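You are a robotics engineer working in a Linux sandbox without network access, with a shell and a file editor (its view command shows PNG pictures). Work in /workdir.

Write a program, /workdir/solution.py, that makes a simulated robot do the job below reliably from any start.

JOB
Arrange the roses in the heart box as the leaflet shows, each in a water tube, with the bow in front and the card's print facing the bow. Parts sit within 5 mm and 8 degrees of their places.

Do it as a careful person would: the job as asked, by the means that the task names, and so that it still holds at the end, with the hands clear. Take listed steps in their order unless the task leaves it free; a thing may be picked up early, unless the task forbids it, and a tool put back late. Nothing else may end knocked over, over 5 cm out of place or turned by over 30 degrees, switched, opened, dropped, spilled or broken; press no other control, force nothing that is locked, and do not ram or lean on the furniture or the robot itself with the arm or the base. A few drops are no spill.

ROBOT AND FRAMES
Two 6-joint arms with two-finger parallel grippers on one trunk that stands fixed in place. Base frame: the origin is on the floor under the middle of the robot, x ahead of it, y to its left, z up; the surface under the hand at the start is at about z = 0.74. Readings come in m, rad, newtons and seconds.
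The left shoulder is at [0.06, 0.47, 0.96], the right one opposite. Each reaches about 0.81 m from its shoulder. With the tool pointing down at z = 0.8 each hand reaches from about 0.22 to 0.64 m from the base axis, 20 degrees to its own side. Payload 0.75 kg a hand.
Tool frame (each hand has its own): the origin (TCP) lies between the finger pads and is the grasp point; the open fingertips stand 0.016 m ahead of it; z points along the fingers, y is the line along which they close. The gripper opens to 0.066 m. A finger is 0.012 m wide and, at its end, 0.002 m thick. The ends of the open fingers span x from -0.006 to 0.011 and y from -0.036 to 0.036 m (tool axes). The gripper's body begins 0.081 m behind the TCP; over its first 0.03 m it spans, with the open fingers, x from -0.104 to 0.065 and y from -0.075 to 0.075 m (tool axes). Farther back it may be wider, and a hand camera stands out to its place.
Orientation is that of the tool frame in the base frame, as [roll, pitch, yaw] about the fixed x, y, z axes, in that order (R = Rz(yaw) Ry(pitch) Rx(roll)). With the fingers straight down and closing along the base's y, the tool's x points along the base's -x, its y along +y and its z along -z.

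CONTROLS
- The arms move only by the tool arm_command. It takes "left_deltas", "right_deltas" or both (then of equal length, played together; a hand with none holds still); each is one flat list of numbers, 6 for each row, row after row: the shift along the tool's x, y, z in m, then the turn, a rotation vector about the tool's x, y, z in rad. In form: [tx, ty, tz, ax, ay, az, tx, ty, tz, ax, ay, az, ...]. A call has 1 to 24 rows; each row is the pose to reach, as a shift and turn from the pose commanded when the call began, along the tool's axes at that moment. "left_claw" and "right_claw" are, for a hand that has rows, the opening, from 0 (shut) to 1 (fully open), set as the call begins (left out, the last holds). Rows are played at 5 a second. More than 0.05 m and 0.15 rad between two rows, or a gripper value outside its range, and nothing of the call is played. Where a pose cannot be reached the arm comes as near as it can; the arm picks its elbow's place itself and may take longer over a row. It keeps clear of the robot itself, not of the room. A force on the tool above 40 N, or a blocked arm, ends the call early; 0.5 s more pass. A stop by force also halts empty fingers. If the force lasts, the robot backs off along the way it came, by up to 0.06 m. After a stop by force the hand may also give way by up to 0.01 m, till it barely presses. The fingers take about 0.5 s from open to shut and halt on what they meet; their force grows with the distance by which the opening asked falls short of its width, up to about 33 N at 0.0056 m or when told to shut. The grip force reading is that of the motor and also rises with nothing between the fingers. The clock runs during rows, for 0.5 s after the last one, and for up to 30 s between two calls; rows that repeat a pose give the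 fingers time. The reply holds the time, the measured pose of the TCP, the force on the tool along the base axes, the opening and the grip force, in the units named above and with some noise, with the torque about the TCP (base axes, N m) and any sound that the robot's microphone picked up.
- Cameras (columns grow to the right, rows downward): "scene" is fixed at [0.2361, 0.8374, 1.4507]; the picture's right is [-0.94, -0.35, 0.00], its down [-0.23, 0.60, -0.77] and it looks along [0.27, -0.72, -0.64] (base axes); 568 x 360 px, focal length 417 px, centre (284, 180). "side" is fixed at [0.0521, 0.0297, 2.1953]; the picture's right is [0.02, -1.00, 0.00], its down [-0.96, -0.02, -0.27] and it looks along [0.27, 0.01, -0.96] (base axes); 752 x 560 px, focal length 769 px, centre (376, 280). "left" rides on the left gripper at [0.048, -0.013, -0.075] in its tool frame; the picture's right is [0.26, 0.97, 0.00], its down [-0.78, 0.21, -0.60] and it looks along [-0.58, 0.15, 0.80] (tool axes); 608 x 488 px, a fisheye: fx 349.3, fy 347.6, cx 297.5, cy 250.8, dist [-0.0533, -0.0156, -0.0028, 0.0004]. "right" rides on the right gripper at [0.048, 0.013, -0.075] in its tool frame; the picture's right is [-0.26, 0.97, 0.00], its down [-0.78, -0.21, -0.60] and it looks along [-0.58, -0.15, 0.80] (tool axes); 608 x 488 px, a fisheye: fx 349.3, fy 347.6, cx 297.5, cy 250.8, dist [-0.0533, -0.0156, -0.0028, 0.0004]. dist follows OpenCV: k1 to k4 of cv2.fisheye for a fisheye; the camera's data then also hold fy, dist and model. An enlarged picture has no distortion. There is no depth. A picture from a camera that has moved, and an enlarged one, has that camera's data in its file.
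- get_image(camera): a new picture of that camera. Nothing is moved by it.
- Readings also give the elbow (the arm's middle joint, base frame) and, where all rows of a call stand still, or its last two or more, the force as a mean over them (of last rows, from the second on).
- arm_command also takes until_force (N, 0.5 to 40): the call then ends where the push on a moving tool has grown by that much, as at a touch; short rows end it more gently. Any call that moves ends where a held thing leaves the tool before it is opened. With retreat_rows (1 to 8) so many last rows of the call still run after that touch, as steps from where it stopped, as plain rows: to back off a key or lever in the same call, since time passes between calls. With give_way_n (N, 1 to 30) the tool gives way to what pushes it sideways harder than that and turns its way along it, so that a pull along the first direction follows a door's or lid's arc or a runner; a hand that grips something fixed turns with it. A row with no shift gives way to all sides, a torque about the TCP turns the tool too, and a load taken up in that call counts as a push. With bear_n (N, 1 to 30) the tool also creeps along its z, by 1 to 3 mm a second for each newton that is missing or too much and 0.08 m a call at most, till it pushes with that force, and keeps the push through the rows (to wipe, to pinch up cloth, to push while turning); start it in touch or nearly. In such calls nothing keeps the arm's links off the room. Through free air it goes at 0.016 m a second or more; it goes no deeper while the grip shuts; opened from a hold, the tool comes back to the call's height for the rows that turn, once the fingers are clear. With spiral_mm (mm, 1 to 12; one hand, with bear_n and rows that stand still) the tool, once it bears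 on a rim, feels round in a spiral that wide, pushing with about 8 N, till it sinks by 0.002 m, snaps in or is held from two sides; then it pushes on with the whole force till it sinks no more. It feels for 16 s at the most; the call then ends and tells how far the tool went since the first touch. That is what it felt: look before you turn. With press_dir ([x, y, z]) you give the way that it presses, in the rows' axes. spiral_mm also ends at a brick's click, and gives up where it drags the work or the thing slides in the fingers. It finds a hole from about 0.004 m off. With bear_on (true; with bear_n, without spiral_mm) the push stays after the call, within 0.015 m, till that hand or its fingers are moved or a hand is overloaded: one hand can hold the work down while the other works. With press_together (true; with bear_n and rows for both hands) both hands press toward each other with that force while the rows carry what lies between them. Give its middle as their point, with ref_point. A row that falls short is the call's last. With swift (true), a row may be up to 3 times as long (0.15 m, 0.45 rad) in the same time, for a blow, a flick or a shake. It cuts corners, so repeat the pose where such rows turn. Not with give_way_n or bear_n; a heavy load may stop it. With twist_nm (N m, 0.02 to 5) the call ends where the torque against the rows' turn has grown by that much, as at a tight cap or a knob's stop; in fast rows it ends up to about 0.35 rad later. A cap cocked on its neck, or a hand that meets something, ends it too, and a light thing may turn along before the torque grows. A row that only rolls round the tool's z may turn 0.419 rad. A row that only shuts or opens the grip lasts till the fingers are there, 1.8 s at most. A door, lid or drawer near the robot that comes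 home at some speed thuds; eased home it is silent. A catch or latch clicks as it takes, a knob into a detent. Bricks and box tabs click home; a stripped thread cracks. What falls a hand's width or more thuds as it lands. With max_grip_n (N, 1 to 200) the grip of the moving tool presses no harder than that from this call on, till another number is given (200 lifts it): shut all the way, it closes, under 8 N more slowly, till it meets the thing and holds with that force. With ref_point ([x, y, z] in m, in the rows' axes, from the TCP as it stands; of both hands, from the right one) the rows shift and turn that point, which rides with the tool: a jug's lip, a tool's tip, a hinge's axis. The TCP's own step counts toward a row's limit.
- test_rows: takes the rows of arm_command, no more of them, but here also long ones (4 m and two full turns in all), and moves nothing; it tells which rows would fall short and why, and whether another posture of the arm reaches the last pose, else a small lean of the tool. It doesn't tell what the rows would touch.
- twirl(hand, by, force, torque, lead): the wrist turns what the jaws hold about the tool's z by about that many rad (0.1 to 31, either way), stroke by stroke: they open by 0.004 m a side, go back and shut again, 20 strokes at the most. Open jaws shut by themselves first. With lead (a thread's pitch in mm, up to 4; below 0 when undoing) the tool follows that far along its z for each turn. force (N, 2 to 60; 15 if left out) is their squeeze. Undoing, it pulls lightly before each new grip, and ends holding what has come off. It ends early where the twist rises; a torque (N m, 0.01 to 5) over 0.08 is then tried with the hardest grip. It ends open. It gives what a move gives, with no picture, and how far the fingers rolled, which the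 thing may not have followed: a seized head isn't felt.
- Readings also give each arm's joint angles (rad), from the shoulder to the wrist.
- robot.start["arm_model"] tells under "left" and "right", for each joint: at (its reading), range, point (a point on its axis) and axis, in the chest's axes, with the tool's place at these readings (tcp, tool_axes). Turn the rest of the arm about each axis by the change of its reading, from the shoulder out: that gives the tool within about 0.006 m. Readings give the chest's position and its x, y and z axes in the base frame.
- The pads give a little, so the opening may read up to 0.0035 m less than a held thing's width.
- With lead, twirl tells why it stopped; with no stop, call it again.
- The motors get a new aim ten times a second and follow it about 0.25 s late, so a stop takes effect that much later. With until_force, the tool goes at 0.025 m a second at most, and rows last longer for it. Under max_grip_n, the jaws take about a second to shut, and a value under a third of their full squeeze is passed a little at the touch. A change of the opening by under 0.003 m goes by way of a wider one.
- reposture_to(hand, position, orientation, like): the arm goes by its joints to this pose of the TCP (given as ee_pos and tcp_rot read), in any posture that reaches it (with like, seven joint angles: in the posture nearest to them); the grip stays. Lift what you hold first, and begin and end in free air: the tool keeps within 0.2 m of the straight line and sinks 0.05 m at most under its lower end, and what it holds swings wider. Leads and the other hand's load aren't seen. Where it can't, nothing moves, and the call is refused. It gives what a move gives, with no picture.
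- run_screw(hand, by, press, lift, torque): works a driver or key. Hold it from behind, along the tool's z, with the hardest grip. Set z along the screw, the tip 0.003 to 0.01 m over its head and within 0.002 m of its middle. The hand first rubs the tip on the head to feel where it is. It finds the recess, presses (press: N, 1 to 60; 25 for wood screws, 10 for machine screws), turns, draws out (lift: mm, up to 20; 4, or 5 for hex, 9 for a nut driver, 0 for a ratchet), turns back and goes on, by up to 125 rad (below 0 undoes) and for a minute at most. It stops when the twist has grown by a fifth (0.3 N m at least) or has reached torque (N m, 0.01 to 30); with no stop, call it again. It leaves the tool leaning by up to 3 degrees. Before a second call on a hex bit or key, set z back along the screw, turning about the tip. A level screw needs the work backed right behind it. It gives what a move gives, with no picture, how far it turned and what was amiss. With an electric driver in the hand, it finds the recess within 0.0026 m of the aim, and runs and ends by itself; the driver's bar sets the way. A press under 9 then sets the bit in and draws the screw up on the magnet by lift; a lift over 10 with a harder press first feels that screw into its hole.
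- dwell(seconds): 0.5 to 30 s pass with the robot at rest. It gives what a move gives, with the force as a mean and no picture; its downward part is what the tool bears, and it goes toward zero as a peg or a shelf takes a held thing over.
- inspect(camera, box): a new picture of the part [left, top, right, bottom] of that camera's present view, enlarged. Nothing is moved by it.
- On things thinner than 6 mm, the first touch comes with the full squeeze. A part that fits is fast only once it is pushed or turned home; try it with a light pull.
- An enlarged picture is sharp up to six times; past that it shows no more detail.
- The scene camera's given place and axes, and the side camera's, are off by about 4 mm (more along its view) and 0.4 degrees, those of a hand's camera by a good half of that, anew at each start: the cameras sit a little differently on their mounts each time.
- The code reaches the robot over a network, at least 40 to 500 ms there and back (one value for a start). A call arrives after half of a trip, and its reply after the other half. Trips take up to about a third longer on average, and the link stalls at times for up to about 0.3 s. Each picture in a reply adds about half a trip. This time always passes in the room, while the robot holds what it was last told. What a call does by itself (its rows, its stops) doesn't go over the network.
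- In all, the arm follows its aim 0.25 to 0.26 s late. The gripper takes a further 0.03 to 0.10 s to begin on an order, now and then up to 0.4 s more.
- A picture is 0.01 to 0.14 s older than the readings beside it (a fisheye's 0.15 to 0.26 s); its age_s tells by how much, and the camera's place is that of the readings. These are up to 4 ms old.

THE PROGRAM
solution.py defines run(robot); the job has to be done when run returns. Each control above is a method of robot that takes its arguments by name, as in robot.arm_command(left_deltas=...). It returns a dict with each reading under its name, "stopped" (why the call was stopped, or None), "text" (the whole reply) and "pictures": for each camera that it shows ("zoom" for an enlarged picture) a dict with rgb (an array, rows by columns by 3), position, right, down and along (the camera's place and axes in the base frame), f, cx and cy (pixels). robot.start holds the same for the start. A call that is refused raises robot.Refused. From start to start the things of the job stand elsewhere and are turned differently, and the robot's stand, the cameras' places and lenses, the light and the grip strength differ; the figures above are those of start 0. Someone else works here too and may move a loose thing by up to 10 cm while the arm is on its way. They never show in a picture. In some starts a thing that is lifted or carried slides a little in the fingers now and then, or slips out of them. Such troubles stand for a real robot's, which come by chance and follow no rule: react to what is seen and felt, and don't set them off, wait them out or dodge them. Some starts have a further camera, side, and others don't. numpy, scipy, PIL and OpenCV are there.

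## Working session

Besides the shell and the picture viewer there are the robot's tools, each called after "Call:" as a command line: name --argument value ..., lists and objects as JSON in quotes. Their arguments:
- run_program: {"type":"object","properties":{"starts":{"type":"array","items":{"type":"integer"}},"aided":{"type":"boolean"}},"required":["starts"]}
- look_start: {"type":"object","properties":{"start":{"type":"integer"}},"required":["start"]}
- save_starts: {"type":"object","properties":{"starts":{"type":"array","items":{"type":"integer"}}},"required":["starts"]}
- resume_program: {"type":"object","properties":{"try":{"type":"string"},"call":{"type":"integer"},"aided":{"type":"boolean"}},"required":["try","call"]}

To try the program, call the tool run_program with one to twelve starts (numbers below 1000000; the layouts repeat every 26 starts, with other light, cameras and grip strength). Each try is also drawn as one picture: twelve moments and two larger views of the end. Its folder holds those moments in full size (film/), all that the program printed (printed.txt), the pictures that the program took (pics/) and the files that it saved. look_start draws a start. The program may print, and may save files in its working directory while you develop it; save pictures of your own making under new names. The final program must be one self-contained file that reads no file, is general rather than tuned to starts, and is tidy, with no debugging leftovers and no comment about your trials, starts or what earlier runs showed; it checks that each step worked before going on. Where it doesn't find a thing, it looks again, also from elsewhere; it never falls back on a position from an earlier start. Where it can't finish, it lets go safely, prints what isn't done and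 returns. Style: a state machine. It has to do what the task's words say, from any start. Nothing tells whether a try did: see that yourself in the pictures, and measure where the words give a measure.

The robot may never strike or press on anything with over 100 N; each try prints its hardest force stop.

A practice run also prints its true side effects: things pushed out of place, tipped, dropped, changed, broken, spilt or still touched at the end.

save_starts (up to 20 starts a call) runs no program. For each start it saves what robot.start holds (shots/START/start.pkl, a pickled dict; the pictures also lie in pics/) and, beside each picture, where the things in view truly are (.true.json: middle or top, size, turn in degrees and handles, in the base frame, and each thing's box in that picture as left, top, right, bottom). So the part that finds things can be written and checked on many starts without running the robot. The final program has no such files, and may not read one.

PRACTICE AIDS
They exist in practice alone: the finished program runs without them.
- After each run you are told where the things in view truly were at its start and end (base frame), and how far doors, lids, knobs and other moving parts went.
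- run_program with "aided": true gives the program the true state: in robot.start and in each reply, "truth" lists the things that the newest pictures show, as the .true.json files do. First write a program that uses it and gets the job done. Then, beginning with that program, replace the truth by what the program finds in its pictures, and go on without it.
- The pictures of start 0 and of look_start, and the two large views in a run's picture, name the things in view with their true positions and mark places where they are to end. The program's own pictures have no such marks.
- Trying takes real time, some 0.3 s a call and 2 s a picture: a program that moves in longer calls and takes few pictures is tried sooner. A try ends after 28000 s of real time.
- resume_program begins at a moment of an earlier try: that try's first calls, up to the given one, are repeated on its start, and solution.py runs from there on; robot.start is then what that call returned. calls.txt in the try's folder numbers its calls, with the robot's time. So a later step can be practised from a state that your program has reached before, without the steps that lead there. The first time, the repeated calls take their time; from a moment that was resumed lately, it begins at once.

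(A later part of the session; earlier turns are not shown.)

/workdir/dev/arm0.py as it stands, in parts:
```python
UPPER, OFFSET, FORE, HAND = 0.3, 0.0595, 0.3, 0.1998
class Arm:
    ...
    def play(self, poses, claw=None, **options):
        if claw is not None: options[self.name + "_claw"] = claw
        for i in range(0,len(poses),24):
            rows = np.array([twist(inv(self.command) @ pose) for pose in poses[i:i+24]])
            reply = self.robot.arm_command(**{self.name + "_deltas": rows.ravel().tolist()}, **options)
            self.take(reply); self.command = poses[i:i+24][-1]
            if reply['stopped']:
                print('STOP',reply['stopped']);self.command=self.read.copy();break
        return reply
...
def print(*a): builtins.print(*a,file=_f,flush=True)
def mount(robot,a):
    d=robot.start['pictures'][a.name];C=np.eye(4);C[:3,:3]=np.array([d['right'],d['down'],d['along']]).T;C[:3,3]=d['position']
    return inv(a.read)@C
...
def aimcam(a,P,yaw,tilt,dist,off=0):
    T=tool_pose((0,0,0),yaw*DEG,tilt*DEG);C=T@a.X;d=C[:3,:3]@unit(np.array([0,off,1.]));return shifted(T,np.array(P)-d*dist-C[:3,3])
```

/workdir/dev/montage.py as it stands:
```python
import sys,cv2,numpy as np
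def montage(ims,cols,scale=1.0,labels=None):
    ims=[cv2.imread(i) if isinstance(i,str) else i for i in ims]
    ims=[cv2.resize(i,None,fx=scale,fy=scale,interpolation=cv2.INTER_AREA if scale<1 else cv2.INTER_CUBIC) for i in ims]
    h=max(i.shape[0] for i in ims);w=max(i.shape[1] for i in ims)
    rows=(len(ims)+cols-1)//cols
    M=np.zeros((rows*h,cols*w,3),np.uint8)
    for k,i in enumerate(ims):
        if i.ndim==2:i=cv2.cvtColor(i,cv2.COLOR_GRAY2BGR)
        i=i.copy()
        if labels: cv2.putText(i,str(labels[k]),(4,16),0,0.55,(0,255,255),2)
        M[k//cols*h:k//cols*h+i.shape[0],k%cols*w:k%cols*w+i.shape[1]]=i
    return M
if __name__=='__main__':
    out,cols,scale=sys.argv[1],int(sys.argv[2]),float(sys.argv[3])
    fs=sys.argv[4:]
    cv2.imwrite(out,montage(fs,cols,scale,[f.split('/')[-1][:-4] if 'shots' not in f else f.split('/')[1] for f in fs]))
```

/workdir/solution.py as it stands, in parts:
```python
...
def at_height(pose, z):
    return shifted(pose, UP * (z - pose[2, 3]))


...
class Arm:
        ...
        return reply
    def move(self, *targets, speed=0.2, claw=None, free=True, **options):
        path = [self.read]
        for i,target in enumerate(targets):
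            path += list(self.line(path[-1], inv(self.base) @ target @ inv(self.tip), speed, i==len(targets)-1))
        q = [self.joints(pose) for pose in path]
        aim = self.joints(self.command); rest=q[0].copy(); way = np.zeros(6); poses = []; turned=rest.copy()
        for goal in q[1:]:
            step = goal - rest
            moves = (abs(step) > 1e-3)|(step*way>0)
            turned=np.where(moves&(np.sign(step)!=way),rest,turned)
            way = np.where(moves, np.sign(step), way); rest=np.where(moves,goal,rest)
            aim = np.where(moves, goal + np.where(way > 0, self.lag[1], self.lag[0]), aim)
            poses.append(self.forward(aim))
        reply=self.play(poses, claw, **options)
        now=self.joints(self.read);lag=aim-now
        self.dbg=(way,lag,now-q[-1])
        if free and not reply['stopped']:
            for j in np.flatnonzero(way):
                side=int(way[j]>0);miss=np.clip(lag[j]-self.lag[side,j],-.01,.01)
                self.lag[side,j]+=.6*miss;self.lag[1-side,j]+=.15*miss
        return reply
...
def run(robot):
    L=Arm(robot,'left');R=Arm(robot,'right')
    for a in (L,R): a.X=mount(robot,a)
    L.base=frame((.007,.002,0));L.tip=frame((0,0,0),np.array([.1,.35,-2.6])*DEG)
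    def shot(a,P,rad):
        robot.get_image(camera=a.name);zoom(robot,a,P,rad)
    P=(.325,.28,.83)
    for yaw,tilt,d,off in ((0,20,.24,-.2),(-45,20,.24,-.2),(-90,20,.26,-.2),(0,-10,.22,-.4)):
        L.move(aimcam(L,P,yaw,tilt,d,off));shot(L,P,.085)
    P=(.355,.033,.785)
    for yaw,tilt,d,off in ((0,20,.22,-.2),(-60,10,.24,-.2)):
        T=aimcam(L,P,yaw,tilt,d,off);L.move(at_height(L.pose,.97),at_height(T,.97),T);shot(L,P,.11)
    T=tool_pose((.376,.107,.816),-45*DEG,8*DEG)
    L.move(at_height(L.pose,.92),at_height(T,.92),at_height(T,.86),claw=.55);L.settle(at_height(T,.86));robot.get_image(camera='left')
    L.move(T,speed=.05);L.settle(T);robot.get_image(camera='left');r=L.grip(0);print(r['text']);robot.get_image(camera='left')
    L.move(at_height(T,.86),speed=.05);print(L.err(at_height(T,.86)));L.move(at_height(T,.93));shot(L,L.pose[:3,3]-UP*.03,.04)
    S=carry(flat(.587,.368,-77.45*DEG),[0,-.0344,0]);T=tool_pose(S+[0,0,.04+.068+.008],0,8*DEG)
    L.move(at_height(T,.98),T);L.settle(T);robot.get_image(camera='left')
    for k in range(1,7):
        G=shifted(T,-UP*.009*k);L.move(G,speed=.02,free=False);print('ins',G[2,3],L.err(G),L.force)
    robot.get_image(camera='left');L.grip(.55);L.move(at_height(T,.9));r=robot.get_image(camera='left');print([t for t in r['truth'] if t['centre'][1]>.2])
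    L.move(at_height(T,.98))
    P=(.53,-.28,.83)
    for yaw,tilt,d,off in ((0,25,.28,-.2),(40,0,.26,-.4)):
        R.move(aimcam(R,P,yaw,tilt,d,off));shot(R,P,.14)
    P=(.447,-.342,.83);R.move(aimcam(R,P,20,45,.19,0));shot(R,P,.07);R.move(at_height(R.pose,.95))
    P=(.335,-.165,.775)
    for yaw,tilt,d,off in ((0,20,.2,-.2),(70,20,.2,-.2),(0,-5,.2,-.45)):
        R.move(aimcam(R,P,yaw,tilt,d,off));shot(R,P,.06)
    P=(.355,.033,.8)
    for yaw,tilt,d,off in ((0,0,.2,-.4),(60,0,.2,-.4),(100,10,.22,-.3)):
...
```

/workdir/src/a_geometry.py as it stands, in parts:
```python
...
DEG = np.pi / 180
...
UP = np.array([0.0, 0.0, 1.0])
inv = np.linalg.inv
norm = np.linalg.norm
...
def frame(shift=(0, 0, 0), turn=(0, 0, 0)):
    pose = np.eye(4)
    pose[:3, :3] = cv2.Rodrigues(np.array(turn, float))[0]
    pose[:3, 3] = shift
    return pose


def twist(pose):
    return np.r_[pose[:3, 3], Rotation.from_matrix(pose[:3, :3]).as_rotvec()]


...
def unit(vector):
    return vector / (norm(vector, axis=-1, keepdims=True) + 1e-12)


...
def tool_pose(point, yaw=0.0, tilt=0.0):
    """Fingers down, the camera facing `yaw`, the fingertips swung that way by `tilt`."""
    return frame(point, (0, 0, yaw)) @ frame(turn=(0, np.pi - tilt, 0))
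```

View /workdir/out/a.png

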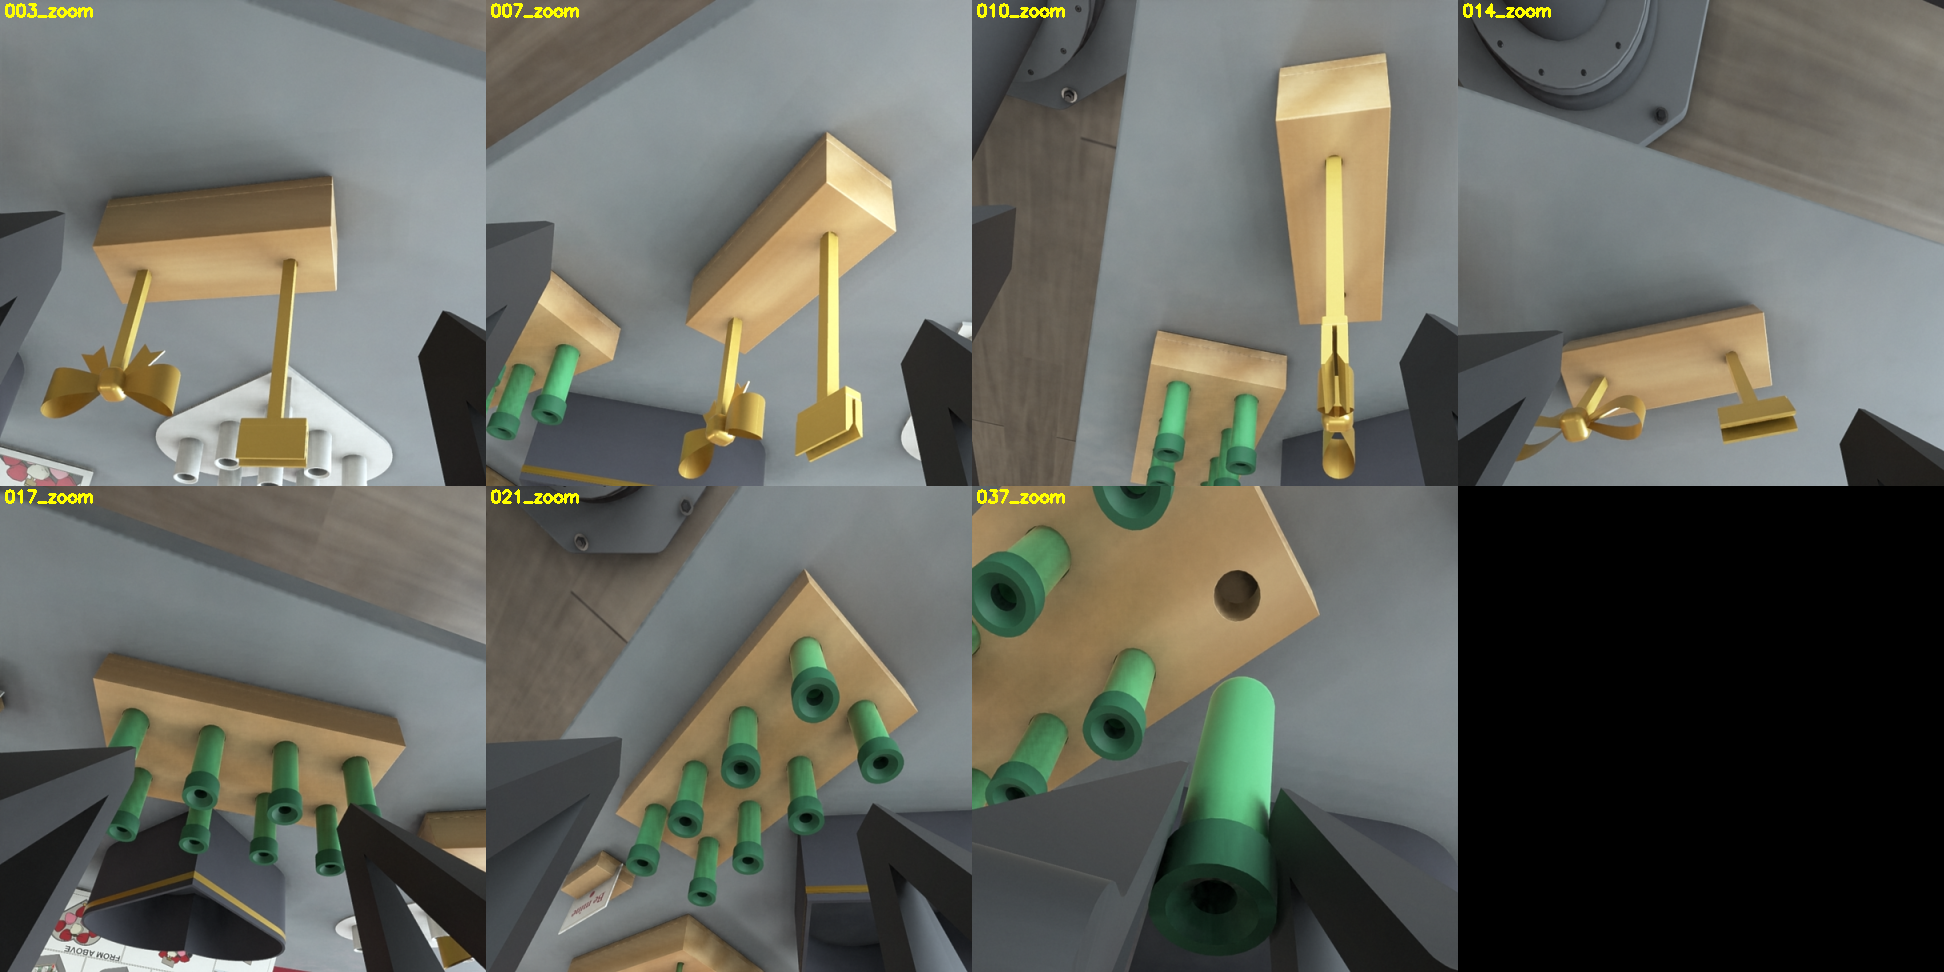

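```bash
cd /workdir && python3 - <<'E'
s=open('solution.py').read()
a=s.index("    P=(.325,.28,.83)");b=s.index("    P=(.53,-.28,.83)")
s=s[:a]+"    L.move(at_height(L.pose,.98),speed=.1)\n"+s[b:]
s=s.replace('speed=0.2, claw','speed=0.15, claw')
open('solution.py','w').write(s)
E
tail -3 runs/006_start0/calls.txt
```

```text
42 57.2 s arm_command
43 57.5 s get_image
44 59.1 s arm_command
```

Call:
run_program --starts '[0]' --aided true

```text
start 0: the program crashed; ended at 39 s after 25 calls; force stops 0; side effects: none; picture: runs/007_start0/film.png
truly, at the start (base frame, m): heart box middle [0.541, 0.025, 0.783], turned -86.0 degrees; tube insert middle [0.587, 0.368, 0.765], turned -77.0 degrees; capped water tube middle [0.328, 0.103, 0.785], turned -86.0 degrees; short red rose middle [0.54, -0.278, 0.81], turned -101.0 degrees; capped water tube middle [0.331, 0.055, 0.785], turned -86.0 degrees; short pink rose middle [0.476, -0.186, 0.81], turned -54.0 degrees; capped water tube middle [0.334, 0.008, 0.785], turned -86.0 degrees; short pink rose middle [0.618, -0.294, 0.81], turned -7.0 degrees; capped water tube middle [0.337, -0.04, 0.785], turned -86.0 degrees; short white rose middle [0.447, -0.342, 0.81], turned 40.0 degrees; capped water tube middle [0.376, 0.107, 0.785], turned -86.0 degrees; short red rose middle [0.526, -0.357, 0.81], turned 87.0 degrees; capped water tube middle [0.379, 0.059, 0.785], turned -86.0 degrees; short red rose middle [0.463, -0.263, 0.81], turned 134.0 degrees; capped water tube middle [0.382, 0.011, 0.785], turned -86.0 degrees; short red rose middle [0.604, -0.373, 0.81], turned -179.0 degrees
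truly, at the end (base frame, m): heart box middle [0.541, 0.025, 0.783], turned -86.0 degrees; tube insert middle [0.587, 0.368, 0.765], turned -77.0 degrees; capped water tube middle [0.328, 0.103, 0.785], turned -86.0 degrees; short red rose middle [0.54, -0.278, 0.81], turned -101.0 degrees; capped water tube middle [0.331, 0.055, 0.785], turned -86.0 degrees; short pink rose middle [0.476, -0.186, 0.81], turned -54.0 degrees; capped water tube middle [0.334, 0.008, 0.785], turned -86.0 degrees; short pink rose middle [0.618, -0.294, 0.81], turned -7.0 degrees; capped water tube middle [0.337, -0.04, 0.785], turned -86.0 degrees; short white rose middle [0.447, -0.342, 0.81], turned 40.0 degrees; capped water tube middle [0.376, 0.107, 0.785], turned -86.0 degrees; short red rose middle [0.526, -0.357, 0.81], turned 87.0 degrees; capped water tube middle [0.379, 0.059, 0.785], turned -86.0 degrees; short red rose middle [0.463, -0.263, 0.81], turned 134.0 degrees; capped water tube middle [0.382, 0.011, 0.785], turned -86.0 degrees; short red rose middle [0.604, -0.373, 0.81], turned -179.0 degrees
Traceback (most recent call last):
  File "solution.py", line 173, in run
    R.move(aimcam(R,P,yaw,tilt,d,off));robot.get_image(camera='right')
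    ~~~~~~^^^^^^^^^^^^^^^^^^^^^^^^^^^^
  File "solution.py", line 130, in move
    reply=self.play(poses, claw, **options)
  File "solution.py", line 112, in play
    reply = self.robot.arm_command(**{self.name + "_deltas": rows.ravel().tolist()}, **options)
Refused: row 1 steps farther than a row can; nothing moved
```

```bash
cd /workdir; d=$(ls -d runs/* | tail -1); cat $d/log.txt | grep -v '^right_\|^chest'; python3 dev/montage.py out/a.png 4 0.75 $d/pics/*zoom.png $(ls $d/pics/*side.png | tail -2); ls $d/pics/*.png | xargs -n1 basename | tr '\n' ' '
```

```text
000_left.png 000_right.png 000_scene.png 000_side.png 003_right.png 004_zoom.png 007_right.png 008_zoom.png 012_right.png 013_zoom.png 018_right.png 019_zoom.png 023_right.png 024_zoom.png 026_right.png 027_zoom.png 030_right.png 
```

View /workdir/out/a.png

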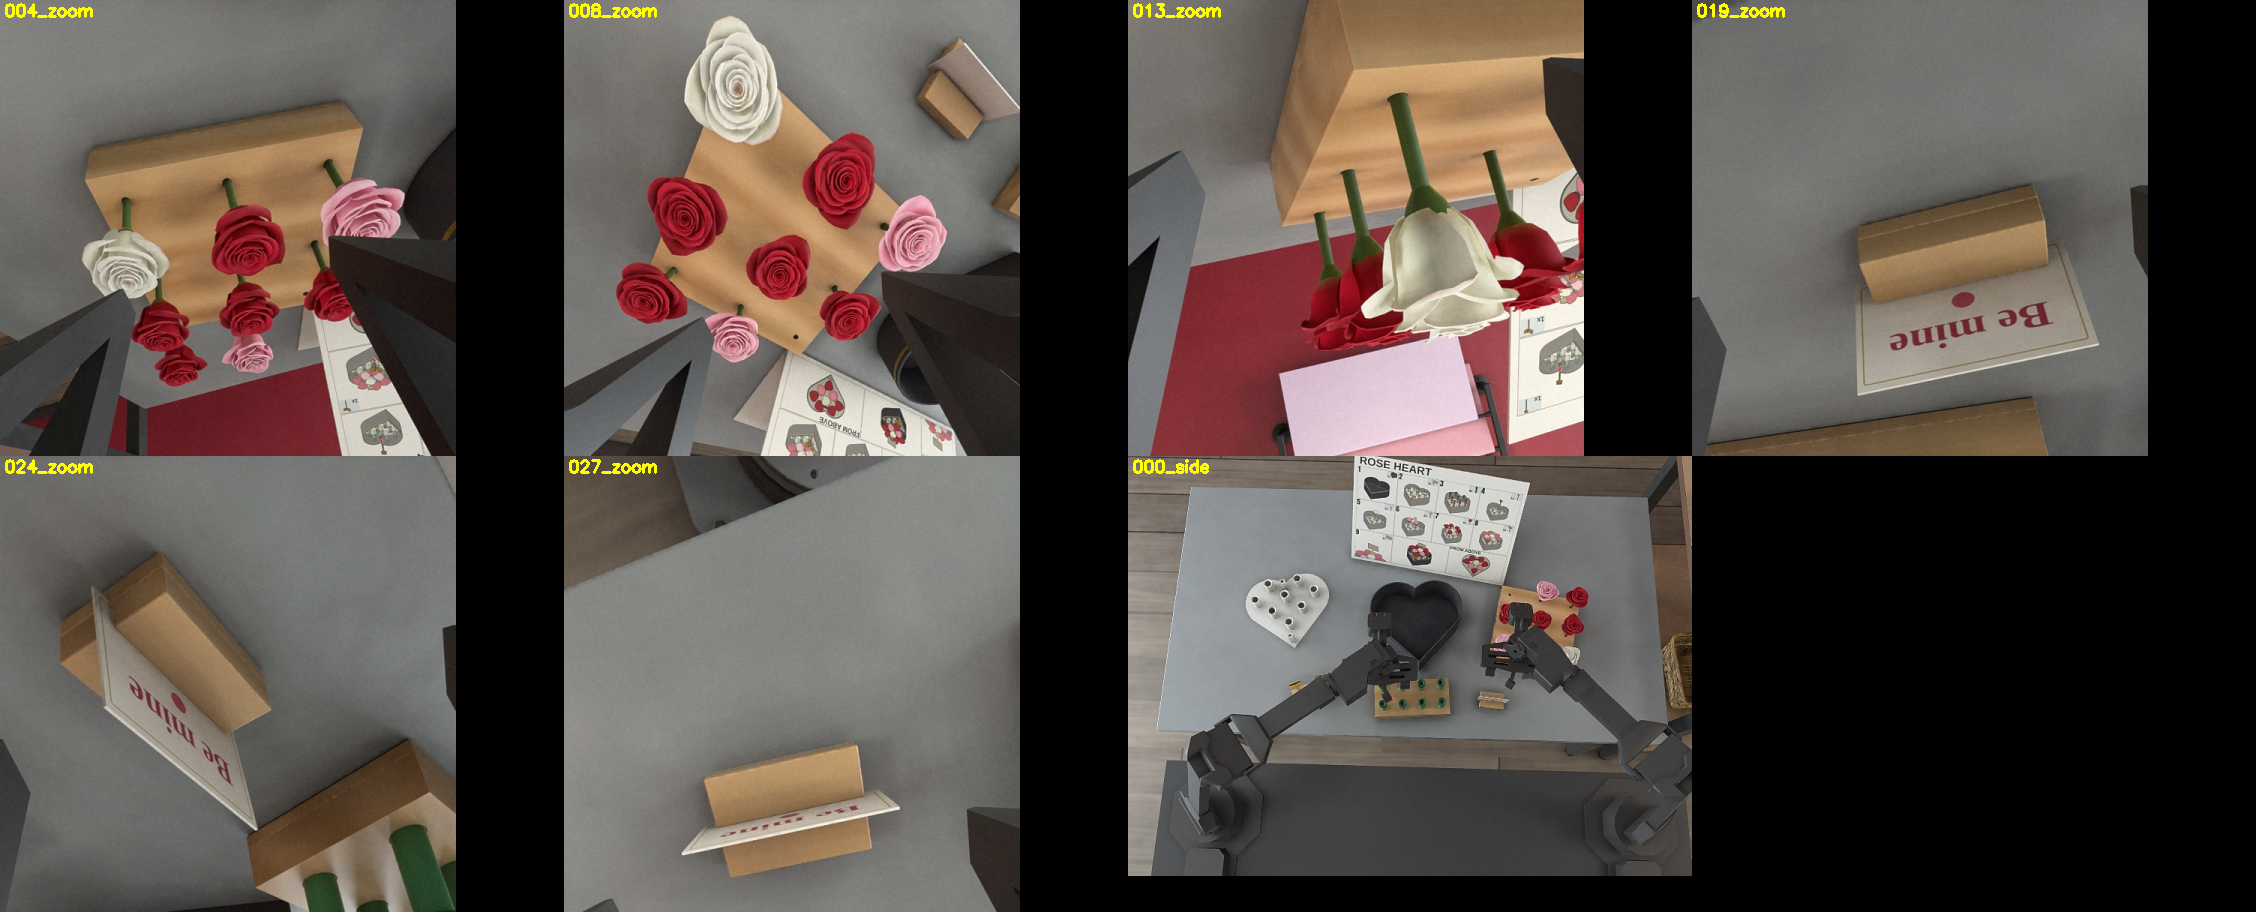

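```bash
cd /workdir
python3 - <<'E'
s=open('dev/arm0.py').read()
s=s.replace("""        for i in range(0,len(poses),24):""","""        fine=[];prev=self.command
        for pose in poses:
            v=twist(inv(prev)@pose);n=int(max(norm(v[:3])/.048,norm(v[3:])/.145))+1
            fine+=[prev@frame(v[:3]*k/n,v[3:]*k/n) for k in range(1,n+1)];prev=pose
        poses=fine
        for i in range(0,len(poses),24):""")
open('dev/arm0.py','w').write(s)
E
cat src/a_geometry.py dev/arm0.py > solution.py; cat >> solution.py <<'E'
import json
def run(robot):
    L=Arm(robot,'left');R=Arm(robot,'right');tr=robot.start['truth'];json.dump(tr,open('truth.json','w'));tags=[]
    for a in (L,R): a.X=mount(robot,a)
    def fit(a,T):
        for _ in range(40):
            w=T[:3,3]-HAND*T[:3,2]-a.shoulder
            if norm(w)<.59:break
            T=frame(T[:3,3])@frame(turn=unit(np.cross(w,UP))*2*DEG)@frame(-T[:3,3])@T
        return T
    def shot(a,T,tag):
        a.move(fit(a,T));robot.get_image(camera=a.name);tags.append(tag);json.dump(tags,open('tags.json','w'))
    R.move(at_height(R.pose,1.03),tool_pose((.3,-.35,1.03)));L.move(at_height(L.pose,1.03))
    for p,yaw in (((.33,.42,1.05),0),((.28,.25,1.05),0),((.24,.08,1.05),0),((.40,.12,1.05),-20)): shot(L,tool_pose(p,yaw*DEG),'survey')
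    B,I=[np.array(t['centre']) for t in tr[:2]];tu=np.array([t['centre'] for t in tr if 'water' in t['name']]);K=(tu[3]+tu[4])/2+[0,0,.038]
    shot(L,aimcam(L,B,-30,0,.33,-.15),'box')
    for yaw,tilt,d,off in ((0,0,.26,-.25),(-60,10,.19,-.2),(50,-10,.19,-.2),(0,15,.19,-.2)): shot(L,aimcam(L,I,yaw,tilt,d,off),'insert')
    L.move(at_height(L.pose,1.0))
    for yaw,tilt,d,off in ((0,0,.24,-.3),(-90,10,.17,-.25),(-45,-10,.17,-.25),(0,15,.17,-.25)): shot(L,aimcam(L,K,yaw,tilt,d,off),'tubes')
    L.move(at_height(L.pose,1.03),tool_pose((.33,.42,1.03)))
    for p,yaw in (((.28,-.3,1.05),0),((.24,-.12,1.05),0)): shot(R,tool_pose(p,yaw*DEG),'survey')
    for yaw,tilt,d,off in ((0,0,.24,-.3),(90,10,.17,-.25),(45,-10,.17,-.25),(30,20,.17,-.25)): shot(R,aimcam(R,K,yaw,tilt,d,off),'tubes')
    R.move(fit(R,at_height(R.pose,1.0)))
    ro=[np.array(t['centre'])+[0,0,.055] for t in tr if 'rose' in t['name']]
    for i,yaw,tilt,d,off in ((0,20,0,.26,-.2),(0,60,0,.22,-.25),(3,20,10,.13,-.2),(2,20,15,.13,-.2)): shot(R,aimcam(R,ro[i],yaw,tilt,d,off),'roses')
E
python3 - <<'E'
import sys; sys.path.insert(0,'dev')
from montage import *
import glob
fs=sorted(glob.glob('runs/005_start0/pics/*_left.png'))[1:]+sorted(glob.glob('runs/005_start0/pics/*_right.png'))[1:];print(fs)
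cv2.imwrite('out/a.png',montage([(255*(cv2.imread(f)/255)**.6).astype(np.uint8) for f in fs],3,1))
E
```

```text
['runs/005_start0/pics/050_left.png', 'runs/005_start0/pics/052_left.png', 'runs/005_start0/pics/054_left.png', 'runs/005_start0/pics/057_right.png', 'runs/005_start0/pics/059_right.png', 'runs/005_start0/pics/061_right.png']
```

Call:
run_program --starts '[0,2,8,10,11,12,16,19]' --aided true

```text
start 0: the program ran to its end; ended at 77 s after 51 calls; force stops 0; side effects: none; picture: runs/008_start0/film.png
truly, at the start (base frame, m): heart box middle [0.541, 0.025, 0.783], turned -86.0 degrees; tube insert middle [0.587, 0.368, 0.765], turned -77.0 degrees; capped water tube middle [0.328, 0.103, 0.785], turned -86.0 degrees; short red rose middle [0.54, -0.278, 0.81], turned -101.0 degrees; capped water tube middle [0.331, 0.055, 0.785], turned -86.0 degrees; short pink rose middle [0.476, -0.186, 0.81], turned -54.0 degrees; capped water tube middle [0.334, 0.008, 0.785], turned -86.0 degrees; short pink rose middle [0.618, -0.294, 0.81], turned -7.0 degrees; capped water tube middle [0.337, -0.04, 0.785], turned -86.0 degrees; short white rose middle [0.447, -0.342, 0.81], turned 40.0 degrees; capped water tube middle [0.376, 0.107, 0.785], turned -86.0 degrees; short red rose middle [0.526, -0.357, 0.81], turned 87.0 degrees; capped water tube middle [0.379, 0.059, 0.785], turned -86.0 degrees; short red rose middle [0.463, -0.263, 0.81], turned 134.0 degrees; capped water tube middle [0.382, 0.011, 0.785], turned -86.0 degrees; short red rose middle [0.604, -0.373, 0.81], turned -179.0 degrees
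truly, at the end (base frame, m): heart box middle [0.541, 0.025, 0.783], turned -86.0 degrees; tube insert middle [0.587, 0.368, 0.765], turned -77.0 degrees; capped water tube middle [0.328, 0.103, 0.785], turned -86.0 degrees; short red rose middle [0.54, -0.278, 0.81], turned -101.0 degrees; capped water tube middle [0.331, 0.055, 0.785], turned -86.0 degrees; short pink rose middle [0.476, -0.186, 0.81], turned -54.0 degrees; capped water tube middle [0.334, 0.008, 0.785], turned -86.0 degrees; short pink rose middle [0.618, -0.294, 0.81], turned -7.0 degrees; capped water tube middle [0.337, -0.04, 0.785], turned -86.0 degrees; short white rose middle [0.447, -0.342, 0.81], turned 40.0 degrees; capped water tube middle [0.376, 0.107, 0.785], turned -86.0 degrees; short red rose middle [0.526, -0.357, 0.81], turned 87.0 degrees; capped water tube middle [0.379, 0.059, 0.785], turned -86.0 degrees; short red rose middle [0.463, -0.263, 0.81], turned 134.0 degrees; capped water tube middle [0.382, 0.011, 0.785], turned -86.0 degrees; short red rose middle [0.604, -0.373, 0.81], turned -179.0 degrees

start 2: the program ran to its end; ended at 72 s after 51 calls; force stops 0; side effects: none; picture: runs/008_start2/film.png
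truly, at the start (base frame, m): heart box middle [0.501, 0.163, 0.783], turned -106.0 degrees; tube insert middle [0.513, 0.523, 0.765], turned -177.0 degrees; capped water tube middle [0.255, 0.189, 0.785], turned -88.0 degrees; short red rose middle [0.51, -0.138, 0.81], turned -64.0 degrees; capped water tube middle [0.257, 0.141, 0.785], turned -88.0 degrees; short pink rose middle [0.403, -0.104, 0.81], turned -17.0 degrees; capped water tube middle [0.258, 0.093, 0.785], turned -88.0 degrees; short pink rose middle [0.582, -0.104, 0.81], turned 30.0 degrees; capped water tube middle [0.259, 0.045, 0.785], turned -88.0 degrees; short white rose middle [0.475, -0.245, 0.81], turned 77.0 degrees; capped water tube middle [0.303, 0.19, 0.785], turned -88.0 degrees; short red rose middle [0.547, -0.209, 0.81], turned 124.0 degrees; capped water tube middle [0.305, 0.142, 0.785], turned -88.0 degrees; short red rose middle [0.439, -0.173, 0.81], turned 172.0 degrees; capped water tube middle [0.306, 0.094, 0.785], turned -88.0 degrees; short red rose middle [0.618, -0.175, 0.81], turned -142.0 degrees
truly, at the end (base frame, m): heart box middle [0.501, 0.163, 0.783], turned -106.0 degrees; tube insert middle [0.513, 0.523, 0.765], turned -177.0 degrees; capped water tube middle [0.255, 0.189, 0.785], turned -88.0 degrees; short red rose middle [0.51, -0.138, 0.81], turned -64.0 degrees; capped water tube middle [0.257, 0.141, 0.785], turned -88.0 degrees; short pink rose middle [0.403, -0.104, 0.81], turned -17.0 degrees; capped water tube middle [0.258, 0.093, 0.785], turned -88.0 degrees; short pink rose middle [0.582, -0.104, 0.81], turned 30.0 degrees; capped water tube middle [0.259, 0.045, 0.785], turned -88.0 degrees; short white rose middle [0.475, -0.245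, 0.81], turned 77.0 degrees; capped water tube middle [0.303, 0.19, 0.785], turned -88.0 degrees; short red rose middle [0.547, -0.209, 0.81], turned 124.0 degrees; capped water tube middle [0.305, 0.142, 0.785], turned -88.0 degrees; short red rose middle [0.439, -0.173, 0.81], turned 172.0 degrees; capped water tube middle [0.306, 0.094, 0.785], turned -88.0 degrees; short red rose middle [0.618, -0.175, 0.81], turned -142.0 degrees

start 8: the program ran to its end; ended at 77 s after 51 calls; force stops 0; side effects: none; picture: runs/008_start8/film.png
truly, at the start (base frame, m): heart box middle [0.544, 0.18, 0.783], turned -90.0 degrees; tube insert middle [0.57, 0.441, 0.765], turned -80.0 degrees; capped water tube middle [0.338, 0.248, 0.785], turned -86.0 degrees; short red rose middle [0.577, -0.068, 0.81], turned -83.0 degrees; capped water tube middle [0.341, 0.2, 0.785], turned -86.0 degrees; short pink rose middle [0.487, 0.0, 0.81], turned -36.0 degrees; capped water tube middle [0.345, 0.152, 0.785], turned -86.0 degrees; short pink rose middle [0.656, -0.059, 0.81], turned 11.0 degrees; capped water tube middle [0.348, 0.104, 0.785], turned -86.0 degrees; short white rose middle [0.508, -0.157, 0.81], turned 58.0 degrees; capped water tube middle [0.386, 0.251, 0.785], turned -86.0 degrees; short red rose middle [0.588, -0.147, 0.81], turned 105.0 degrees; capped water tube middle [0.389, 0.204, 0.785], turned -86.0 degrees; short red rose middle [0.498, -0.078, 0.81], turned 152.0 degrees; capped water tube middle [0.393, 0.156, 0.785], turned -86.0 degrees; short red rose middle [0.667, -0.138, 0.81], turned -161.0 degrees
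truly, at the end (base frame, m): heart box middle [0.544, 0.18, 0.783], turned -90.0 degrees; tube insert middle [0.57, 0.441, 0.765], turned -80.0 degrees; capped water tube middle [0.338, 0.248, 0.785], turned -86.0 degrees; short red rose middle [0.577, -0.068, 0.81], turned -83.0 degrees; capped water tube middle [0.341, 0.2, 0.785], turned -86.0 degrees; short pink rose middle [0.487, 0.0, 0.81], turned -36.0 degrees; capped water tube middle [0.345, 0.152, 0.785], turned -86.0 degrees; short pink rose middle [0.656, -0.059, 0.81], turned 11.0 degrees; capped water tube middle [0.348, 0.104, 0.785], turned -86.0 degrees; short white rose middle [0.508, -0.157, 0.81], turned 58.0 degrees; capped water tube middle [0.386, 0.251, 0.785], turned -86.0 degrees; short red rose middle [0.588, -0.147, 0.81], turned 105.0 degrees; capped water tube middle [0.389, 0.204, 0.785], turned -86.0 degrees; short red rose middle [0.498, -0.078, 0.81], turned 152.0 degrees; capped water tube middle [0.393, 0.156, 0.785], turned -86.0 degrees; short red rose middle [0.667, -0.138, 0.81], turned -161.0 degrees

start 10: the program ran to its end; ended at 73 s after 51 calls; force stops 0; side effects: none; picture: runs/008_start10/film.png
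truly, at the start (base frame, m): heart box middle [0.489, 0.073, 0.783], turned -86.0 degrees; tube insert middle [0.501, 0.4, 0.765], turned -74.0 degrees; capped water tube middle [0.266, 0.148, 0.785], turned -94.0 degrees; short red rose middle [0.526, -0.221, 0.81], turned -94.0 degrees; capped water tube middle [0.263, 0.1, 0.785], turned -94.0 degrees; short pink rose middle [0.452, -0.137, 0.81], turned -47.0 degrees; capped water tube middle [0.259, 0.052, 0.785], turned -94.0 degrees; short pink rose middle [0.605, -0.228, 0.81], turned 0.0 degrees; capped water tube middle [0.256, 0.004, 0.785], turned -94.0 degrees; short white rose middle [0.441, -0.295, 0.81], turned 47.0 degrees; capped water tube middle [0.314, 0.145, 0.785], turned -94.0 degrees; short red rose middle [0.52, -0.301, 0.81], turned 94.0 degrees; capped water tube middle [0.31, 0.097, 0.785], turned -94.0 degrees; short red rose middle [0.447, -0.215, 0.81], turned 141.0 degrees; capped water tube middle [0.307, 0.049, 0.785], turned -94.0 degrees; short red rose middle [0.599, -0.309, 0.81], turned -172.0 degrees
truly, at the end (base frame, m): heart box middle [0.489, 0.073, 0.783], turned -86.0 degrees; tube insert middle [0.501, 0.4, 0.765], turned -74.0 degrees; capped water tube middle [0.266, 0.148, 0.785], turned -94.0 degrees; short red rose middle [0.526, -0.221, 0.81], turned -94.0 degrees; capped water tube middle [0.263, 0.1, 0.785], turned -94.0 degrees; short pink rose middle [0.452, -0.137, 0.81], turned -47.0 degrees; capped water tube middle [0.259, 0.052, 0.785], turned -94.0 degrees; short pink rose middle [0.605, -0.228, 0.81], turned 0.0 degrees; capped water tube middle [0.256, 0.004, 0.785], turned -94.0 degrees; short white rose middle [0.441, -0.295, 0.81],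 turned 47.0 degrees; capped water tube middle [0.314, 0.145, 0.785], turned -94.0 degrees; short red rose middle [0.52, -0.301, 0.81], turned 94.0 degrees; capped water tube middle [0.31, 0.097, 0.785], turned -94.0 degrees; short red rose middle [0.447, -0.215, 0.81], turned 141.0 degrees; capped water tube middle [0.307, 0.049, 0.785], turned -94.0 degrees; short red rose middle [0.599, -0.309, 0.81], turned -172.0 degrees

start 11: the program ran to its end; ended at 67 s after 51 calls; force stops 0; side effects: none; picture: runs/008_start11/film.png
truly, at the start (base frame, m): heart box middle [0.608, 0.071, 0.783], turned -89.0 degrees; tube insert middle [0.576, 0.368, 0.765], turned 85.0 degrees; capped water tube middle [0.361, 0.1, 0.785], turned -91.0 degrees; short red rose middle [0.6, -0.239, 0.81], turned -81.0 degrees; capped water tube middle [0.36, 0.052, 0.785], turned -91.0 degrees; short pink rose middle [0.508, -0.174, 0.81], turned -34.0 degrees; capped water tube middle [0.359, 0.004, 0.785], turned -91.0 degrees; short pink rose middle [0.678, -0.227, 0.81], turned 13.0 degrees; capped water tube middle [0.358, -0.044, 0.785], turned -91.0 degrees; short white rose middle [0.534, -0.33, 0.81], turned 60.0 degrees; capped water tube middle [0.409, 0.099, 0.785], turned -91.0 degrees; short red rose middle [0.613, -0.318, 0.81], turned 107.0 degrees; capped water tube middle [0.408, 0.051, 0.785], turned -91.0 degrees; short red rose middle [0.522, -0.251, 0.81], turned 154.0 degrees; capped water tube middle [0.407, 0.003, 0.785], turned -91.0 degrees; short red rose middle [0.692, -0.306, 0.81], turned -159.0 degrees
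truly, at the end (base frame, m): heart box middle [0.608, 0.071, 0.783], turned -89.0 degrees; tube insert middle [0.576, 0.368, 0.765], turned 85.0 degrees; capped water tube middle [0.361, 0.1, 0.785], turned -91.0 degrees; short red rose middle [0.6, -0.239, 0.81], turned -81.0 degrees; capped water tube middle [0.36, 0.052, 0.785], turned -91.0 degrees; short pink rose middle [0.508, -0.174, 0.81], turned -34.0 degrees; capped water tube middle [0.359, 0.004, 0.785], turned -91.0 degrees; short pink rose middle [0.678, -0.227, 0.81], turned 13.0 degrees; capped water tube middle [0.358, -0.044, 0.785], turned -91.0 degrees; short white rose middle [0.534, -0.33, 0.81], turned 60.0 degrees; capped water tube middle [0.409, 0.099, 0.785], turned -91.0 degrees; short red rose middle [0.613, -0.318, 0.81], turned 107.0 degrees; capped water tube middle [0.408, 0.051, 0.785], turned -91.0 degrees; short red rose middle [0.522, -0.251, 0.81], turned 154.0 degrees; capped water tube middle [0.407, 0.003, 0.785], turned -91.0 degrees; short red rose middle [0.692, -0.306, 0.81], turned -159.0 degrees

start 12: the program ran to its end; ended at 68 s after 51 calls; force stops 0; side effects: none; picture: runs/008_start12/film.png
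truly, at the start (base frame, m): heart box middle [0.617, 0.131, 0.783], turned -97.0 degrees; tube insert middle [0.642, 0.408, 0.765], turned -87.0 degrees; capped water tube middle [0.384, 0.202, 0.785], turned -90.0 degrees; short red rose middle [0.611, -0.149, 0.81], turned -108.0 degrees; capped water tube middle [0.384, 0.154, 0.785], turned -90.0 degrees; short pink rose middle [0.558, -0.05, 0.81], turned -61.0 degrees; capped water tube middle [0.384, 0.106, 0.785], turned -90.0 degrees; short pink rose middle [0.686, -0.174, 0.81], turned -14.0 degrees; capped water tube middle [0.384, 0.058, 0.785], turned -90.0 degrees; short white rose middle [0.511, -0.201, 0.81], turned 33.0 degrees; capped water tube middle [0.432, 0.202, 0.785], turned -90.0 degrees; short red rose middle [0.587, -0.226, 0.81], turned 80.0 degrees; capped water tube middle [0.432, 0.154, 0.785], turned -90.0 degrees; short red rose middle [0.536, -0.125, 0.81], turned 127.0 degrees; capped water tube middle [0.432, 0.106, 0.785], turned -90.0 degrees; short red rose middle [0.662, -0.251, 0.81], turned 174.0 degrees
truly, at the end (base frame, m): heart box middle [0.617, 0.131, 0.783], turned -97.0 degrees; tube insert middle [0.642, 0.408, 0.765], turned -87.0 degrees; capped water tube middle [0.384, 0.202, 0.785], turned -90.0 degrees; short red rose middle [0.611, -0.149, 0.81], turned -108.0 degrees; capped water tube middle [0.384, 0.154, 0.785], turned -90.0 degrees; short pink rose middle [0.558, -0.05, 0.81], turned -61.0 degrees; capped water tube middle [0.384, 0.106, 0.785], turned -90.0 degrees; short pink rose middle [0.686, -0.174, 0.81], turned -14.0 degrees; capped water tube middle [0.384, 0.058, 0.785], turned -90.0 degrees; short white rose middle [0.511, -0.201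, 0.81], turned 33.0 degrees; capped water tube middle [0.432, 0.202, 0.785], turned -90.0 degrees; short red rose middle [0.587, -0.226, 0.81], turned 80.0 degrees; capped water tube middle [0.432, 0.154, 0.785], turned -90.0 degrees; short red rose middle [0.536, -0.125, 0.81], turned 127.0 degrees; capped water tube middle [0.432, 0.106, 0.785], turned -90.0 degrees; short red rose middle [0.662, -0.251, 0.81], turned 174.0 degrees

start 16: the program ran to its end; ended at 67 s after 51 calls; force stops 0; side effects: none; picture: runs/008_start16/film.png
truly, at the start (base frame, m): heart box middle [0.467, -0.052, 0.783], turned -97.0 degrees; tube insert middle [0.492, 0.271, 0.765], turned -90.0 degrees; capped water tube middle [0.237, 0.057, 0.785], turned -95.0 degrees; short red rose middle [0.473, -0.323, 0.81], turned -92.0 degrees; capped water tube middle [0.233, 0.01, 0.785], turned -95.0 degrees; short pink rose middle [0.395, -0.241, 0.81], turned -45.0 degrees; capped water tube middle [0.228, -0.038, 0.785], turned -95.0 degrees; short pink rose middle [0.552, -0.326, 0.81], turned 2.0 degrees; capped water tube middle [0.224, -0.086, 0.785], turned -95.0 degrees; short white rose middle [0.391, -0.4, 0.81], turned 49.0 degrees; capped water tube middle [0.285, 0.053, 0.785], turned -95.0 degrees; short red rose middle [0.471, -0.403, 0.81], turned 96.0 degrees; capped water tube middle [0.28, 0.005, 0.785], turned -95.0 degrees; short red rose middle [0.394, -0.32, 0.81], turned 143.0 degrees; capped water tube middle [0.276, -0.043, 0.785], turned -95.0 degrees; short red rose middle [0.55, -0.407, 0.81], turned -170.0 degrees
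truly, at the end (base frame, m): heart box middle [0.467, -0.052, 0.783], turned -97.0 degrees; tube insert middle [0.492, 0.271, 0.765], turned -90.0 degrees; capped water tube middle [0.237, 0.057, 0.785], turned -95.0 degrees; short red rose middle [0.473, -0.323, 0.81], turned -92.0 degrees; capped water tube middle [0.233, 0.01, 0.785], turned -95.0 degrees; short pink rose middle [0.395, -0.241, 0.81], turned -45.0 degrees; capped water tube middle [0.228, -0.038, 0.785], turned -95.0 degrees; short pink rose middle [0.552, -0.326, 0.81], turned 2.0 degrees; capped water tube middle [0.224, -0.086, 0.785], turned -95.0 degrees; short white rose middle [0.391, -0.4, 0.81], turned 49.0 degrees; capped water tube middle [0.285, 0.053, 0.785], turned -95.0 degrees; short red rose middle [0.471, -0.403, 0.81], turned 96.0 degrees; capped water tube middle [0.28, 0.005, 0.785], turned -95.0 degrees; short red rose middle [0.394, -0.32, 0.81], turned 143.0 degrees; capped water tube middle [0.276, -0.043, 0.785], turned -95.0 degrees; short red rose middle [0.55, -0.407, 0.81], turned -170.0 degrees

start 19: the program ran to its end; ended at 74 s after 51 calls; force stops 0; side effects: none; picture: runs/008_start19/film.png
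truly, at the start (base frame, m): heart box middle [0.489, -0.011, 0.783], turned -90.0 degrees; tube insert middle [0.444, 0.264, 0.765], turned -67.0 degrees; capped water tube middle [0.213, 0.051, 0.785], turned -83.0 degrees; short red rose middle [0.455, -0.291, 0.81], turned -110.0 degrees; capped water tube middle [0.219, 0.003, 0.785], turned -83.0 degrees; short pink rose middle [0.407, -0.19, 0.81], turned -63.0 degrees; capped water tube middle [0.224, -0.045, 0.785], turned -83.0 degrees; short pink rose middle [0.53, -0.319, 0.81], turned -16.0 degrees; capped water tube middle [0.23, -0.092, 0.785], turned -83.0 degrees; short white rose middle [0.354, -0.339, 0.81], turned 31.0 degrees; capped water tube middle [0.261, 0.056, 0.785], turned -83.0 degrees; short red rose middle [0.429, -0.366, 0.81], turned 78.0 degrees; capped water tube middle [0.267, 0.008, 0.785], turned -83.0 degrees; short red rose middle [0.381, -0.264, 0.81], turned 125.0 degrees; capped water tube middle [0.272, -0.039, 0.785], turned -83.0 degrees; short red rose middle [0.503, -0.395, 0.81], turned 172.0 degrees
truly, at the end (base frame, m): heart box middle [0.489, -0.011, 0.783], turned -90.0 degrees; tube insert middle [0.444, 0.264, 0.765], turned -67.0 degrees; capped water tube middle [0.213, 0.051, 0.785], turned -83.0 degrees; short red rose middle [0.455, -0.291, 0.81], turned -110.0 degrees; capped water tube middle [0.219, 0.003, 0.785], turned -83.0 degrees; short pink rose middle [0.407, -0.19, 0.81], turned -63.0 degrees; capped water tube middle [0.224, -0.045, 0.785], turned -83.0 degrees; short pink rose middle [0.53, -0.319, 0.81], turned -16.0 degrees; capped water tube middle [0.23, -0.092, 0.785], turned -83.0 degrees; short white rose middle [0.354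, -0.339, 0.81], turned 31.0 degrees; capped water tube middle [0.261, 0.056, 0.785], turned -83.0 degrees; short red rose middle [0.429, -0.366, 0.81], turned 78.0 degrees; capped water tube middle [0.267, 0.008, 0.785], turned -83.0 degrees; short red rose middle [0.381, -0.264, 0.81], turned 125.0 degrees; capped water tube middle [0.272, -0.039, 0.785], turned -83.0 degrees; short red rose middle [0.503, -0.395, 0.81], turned 172.0 degrees
```

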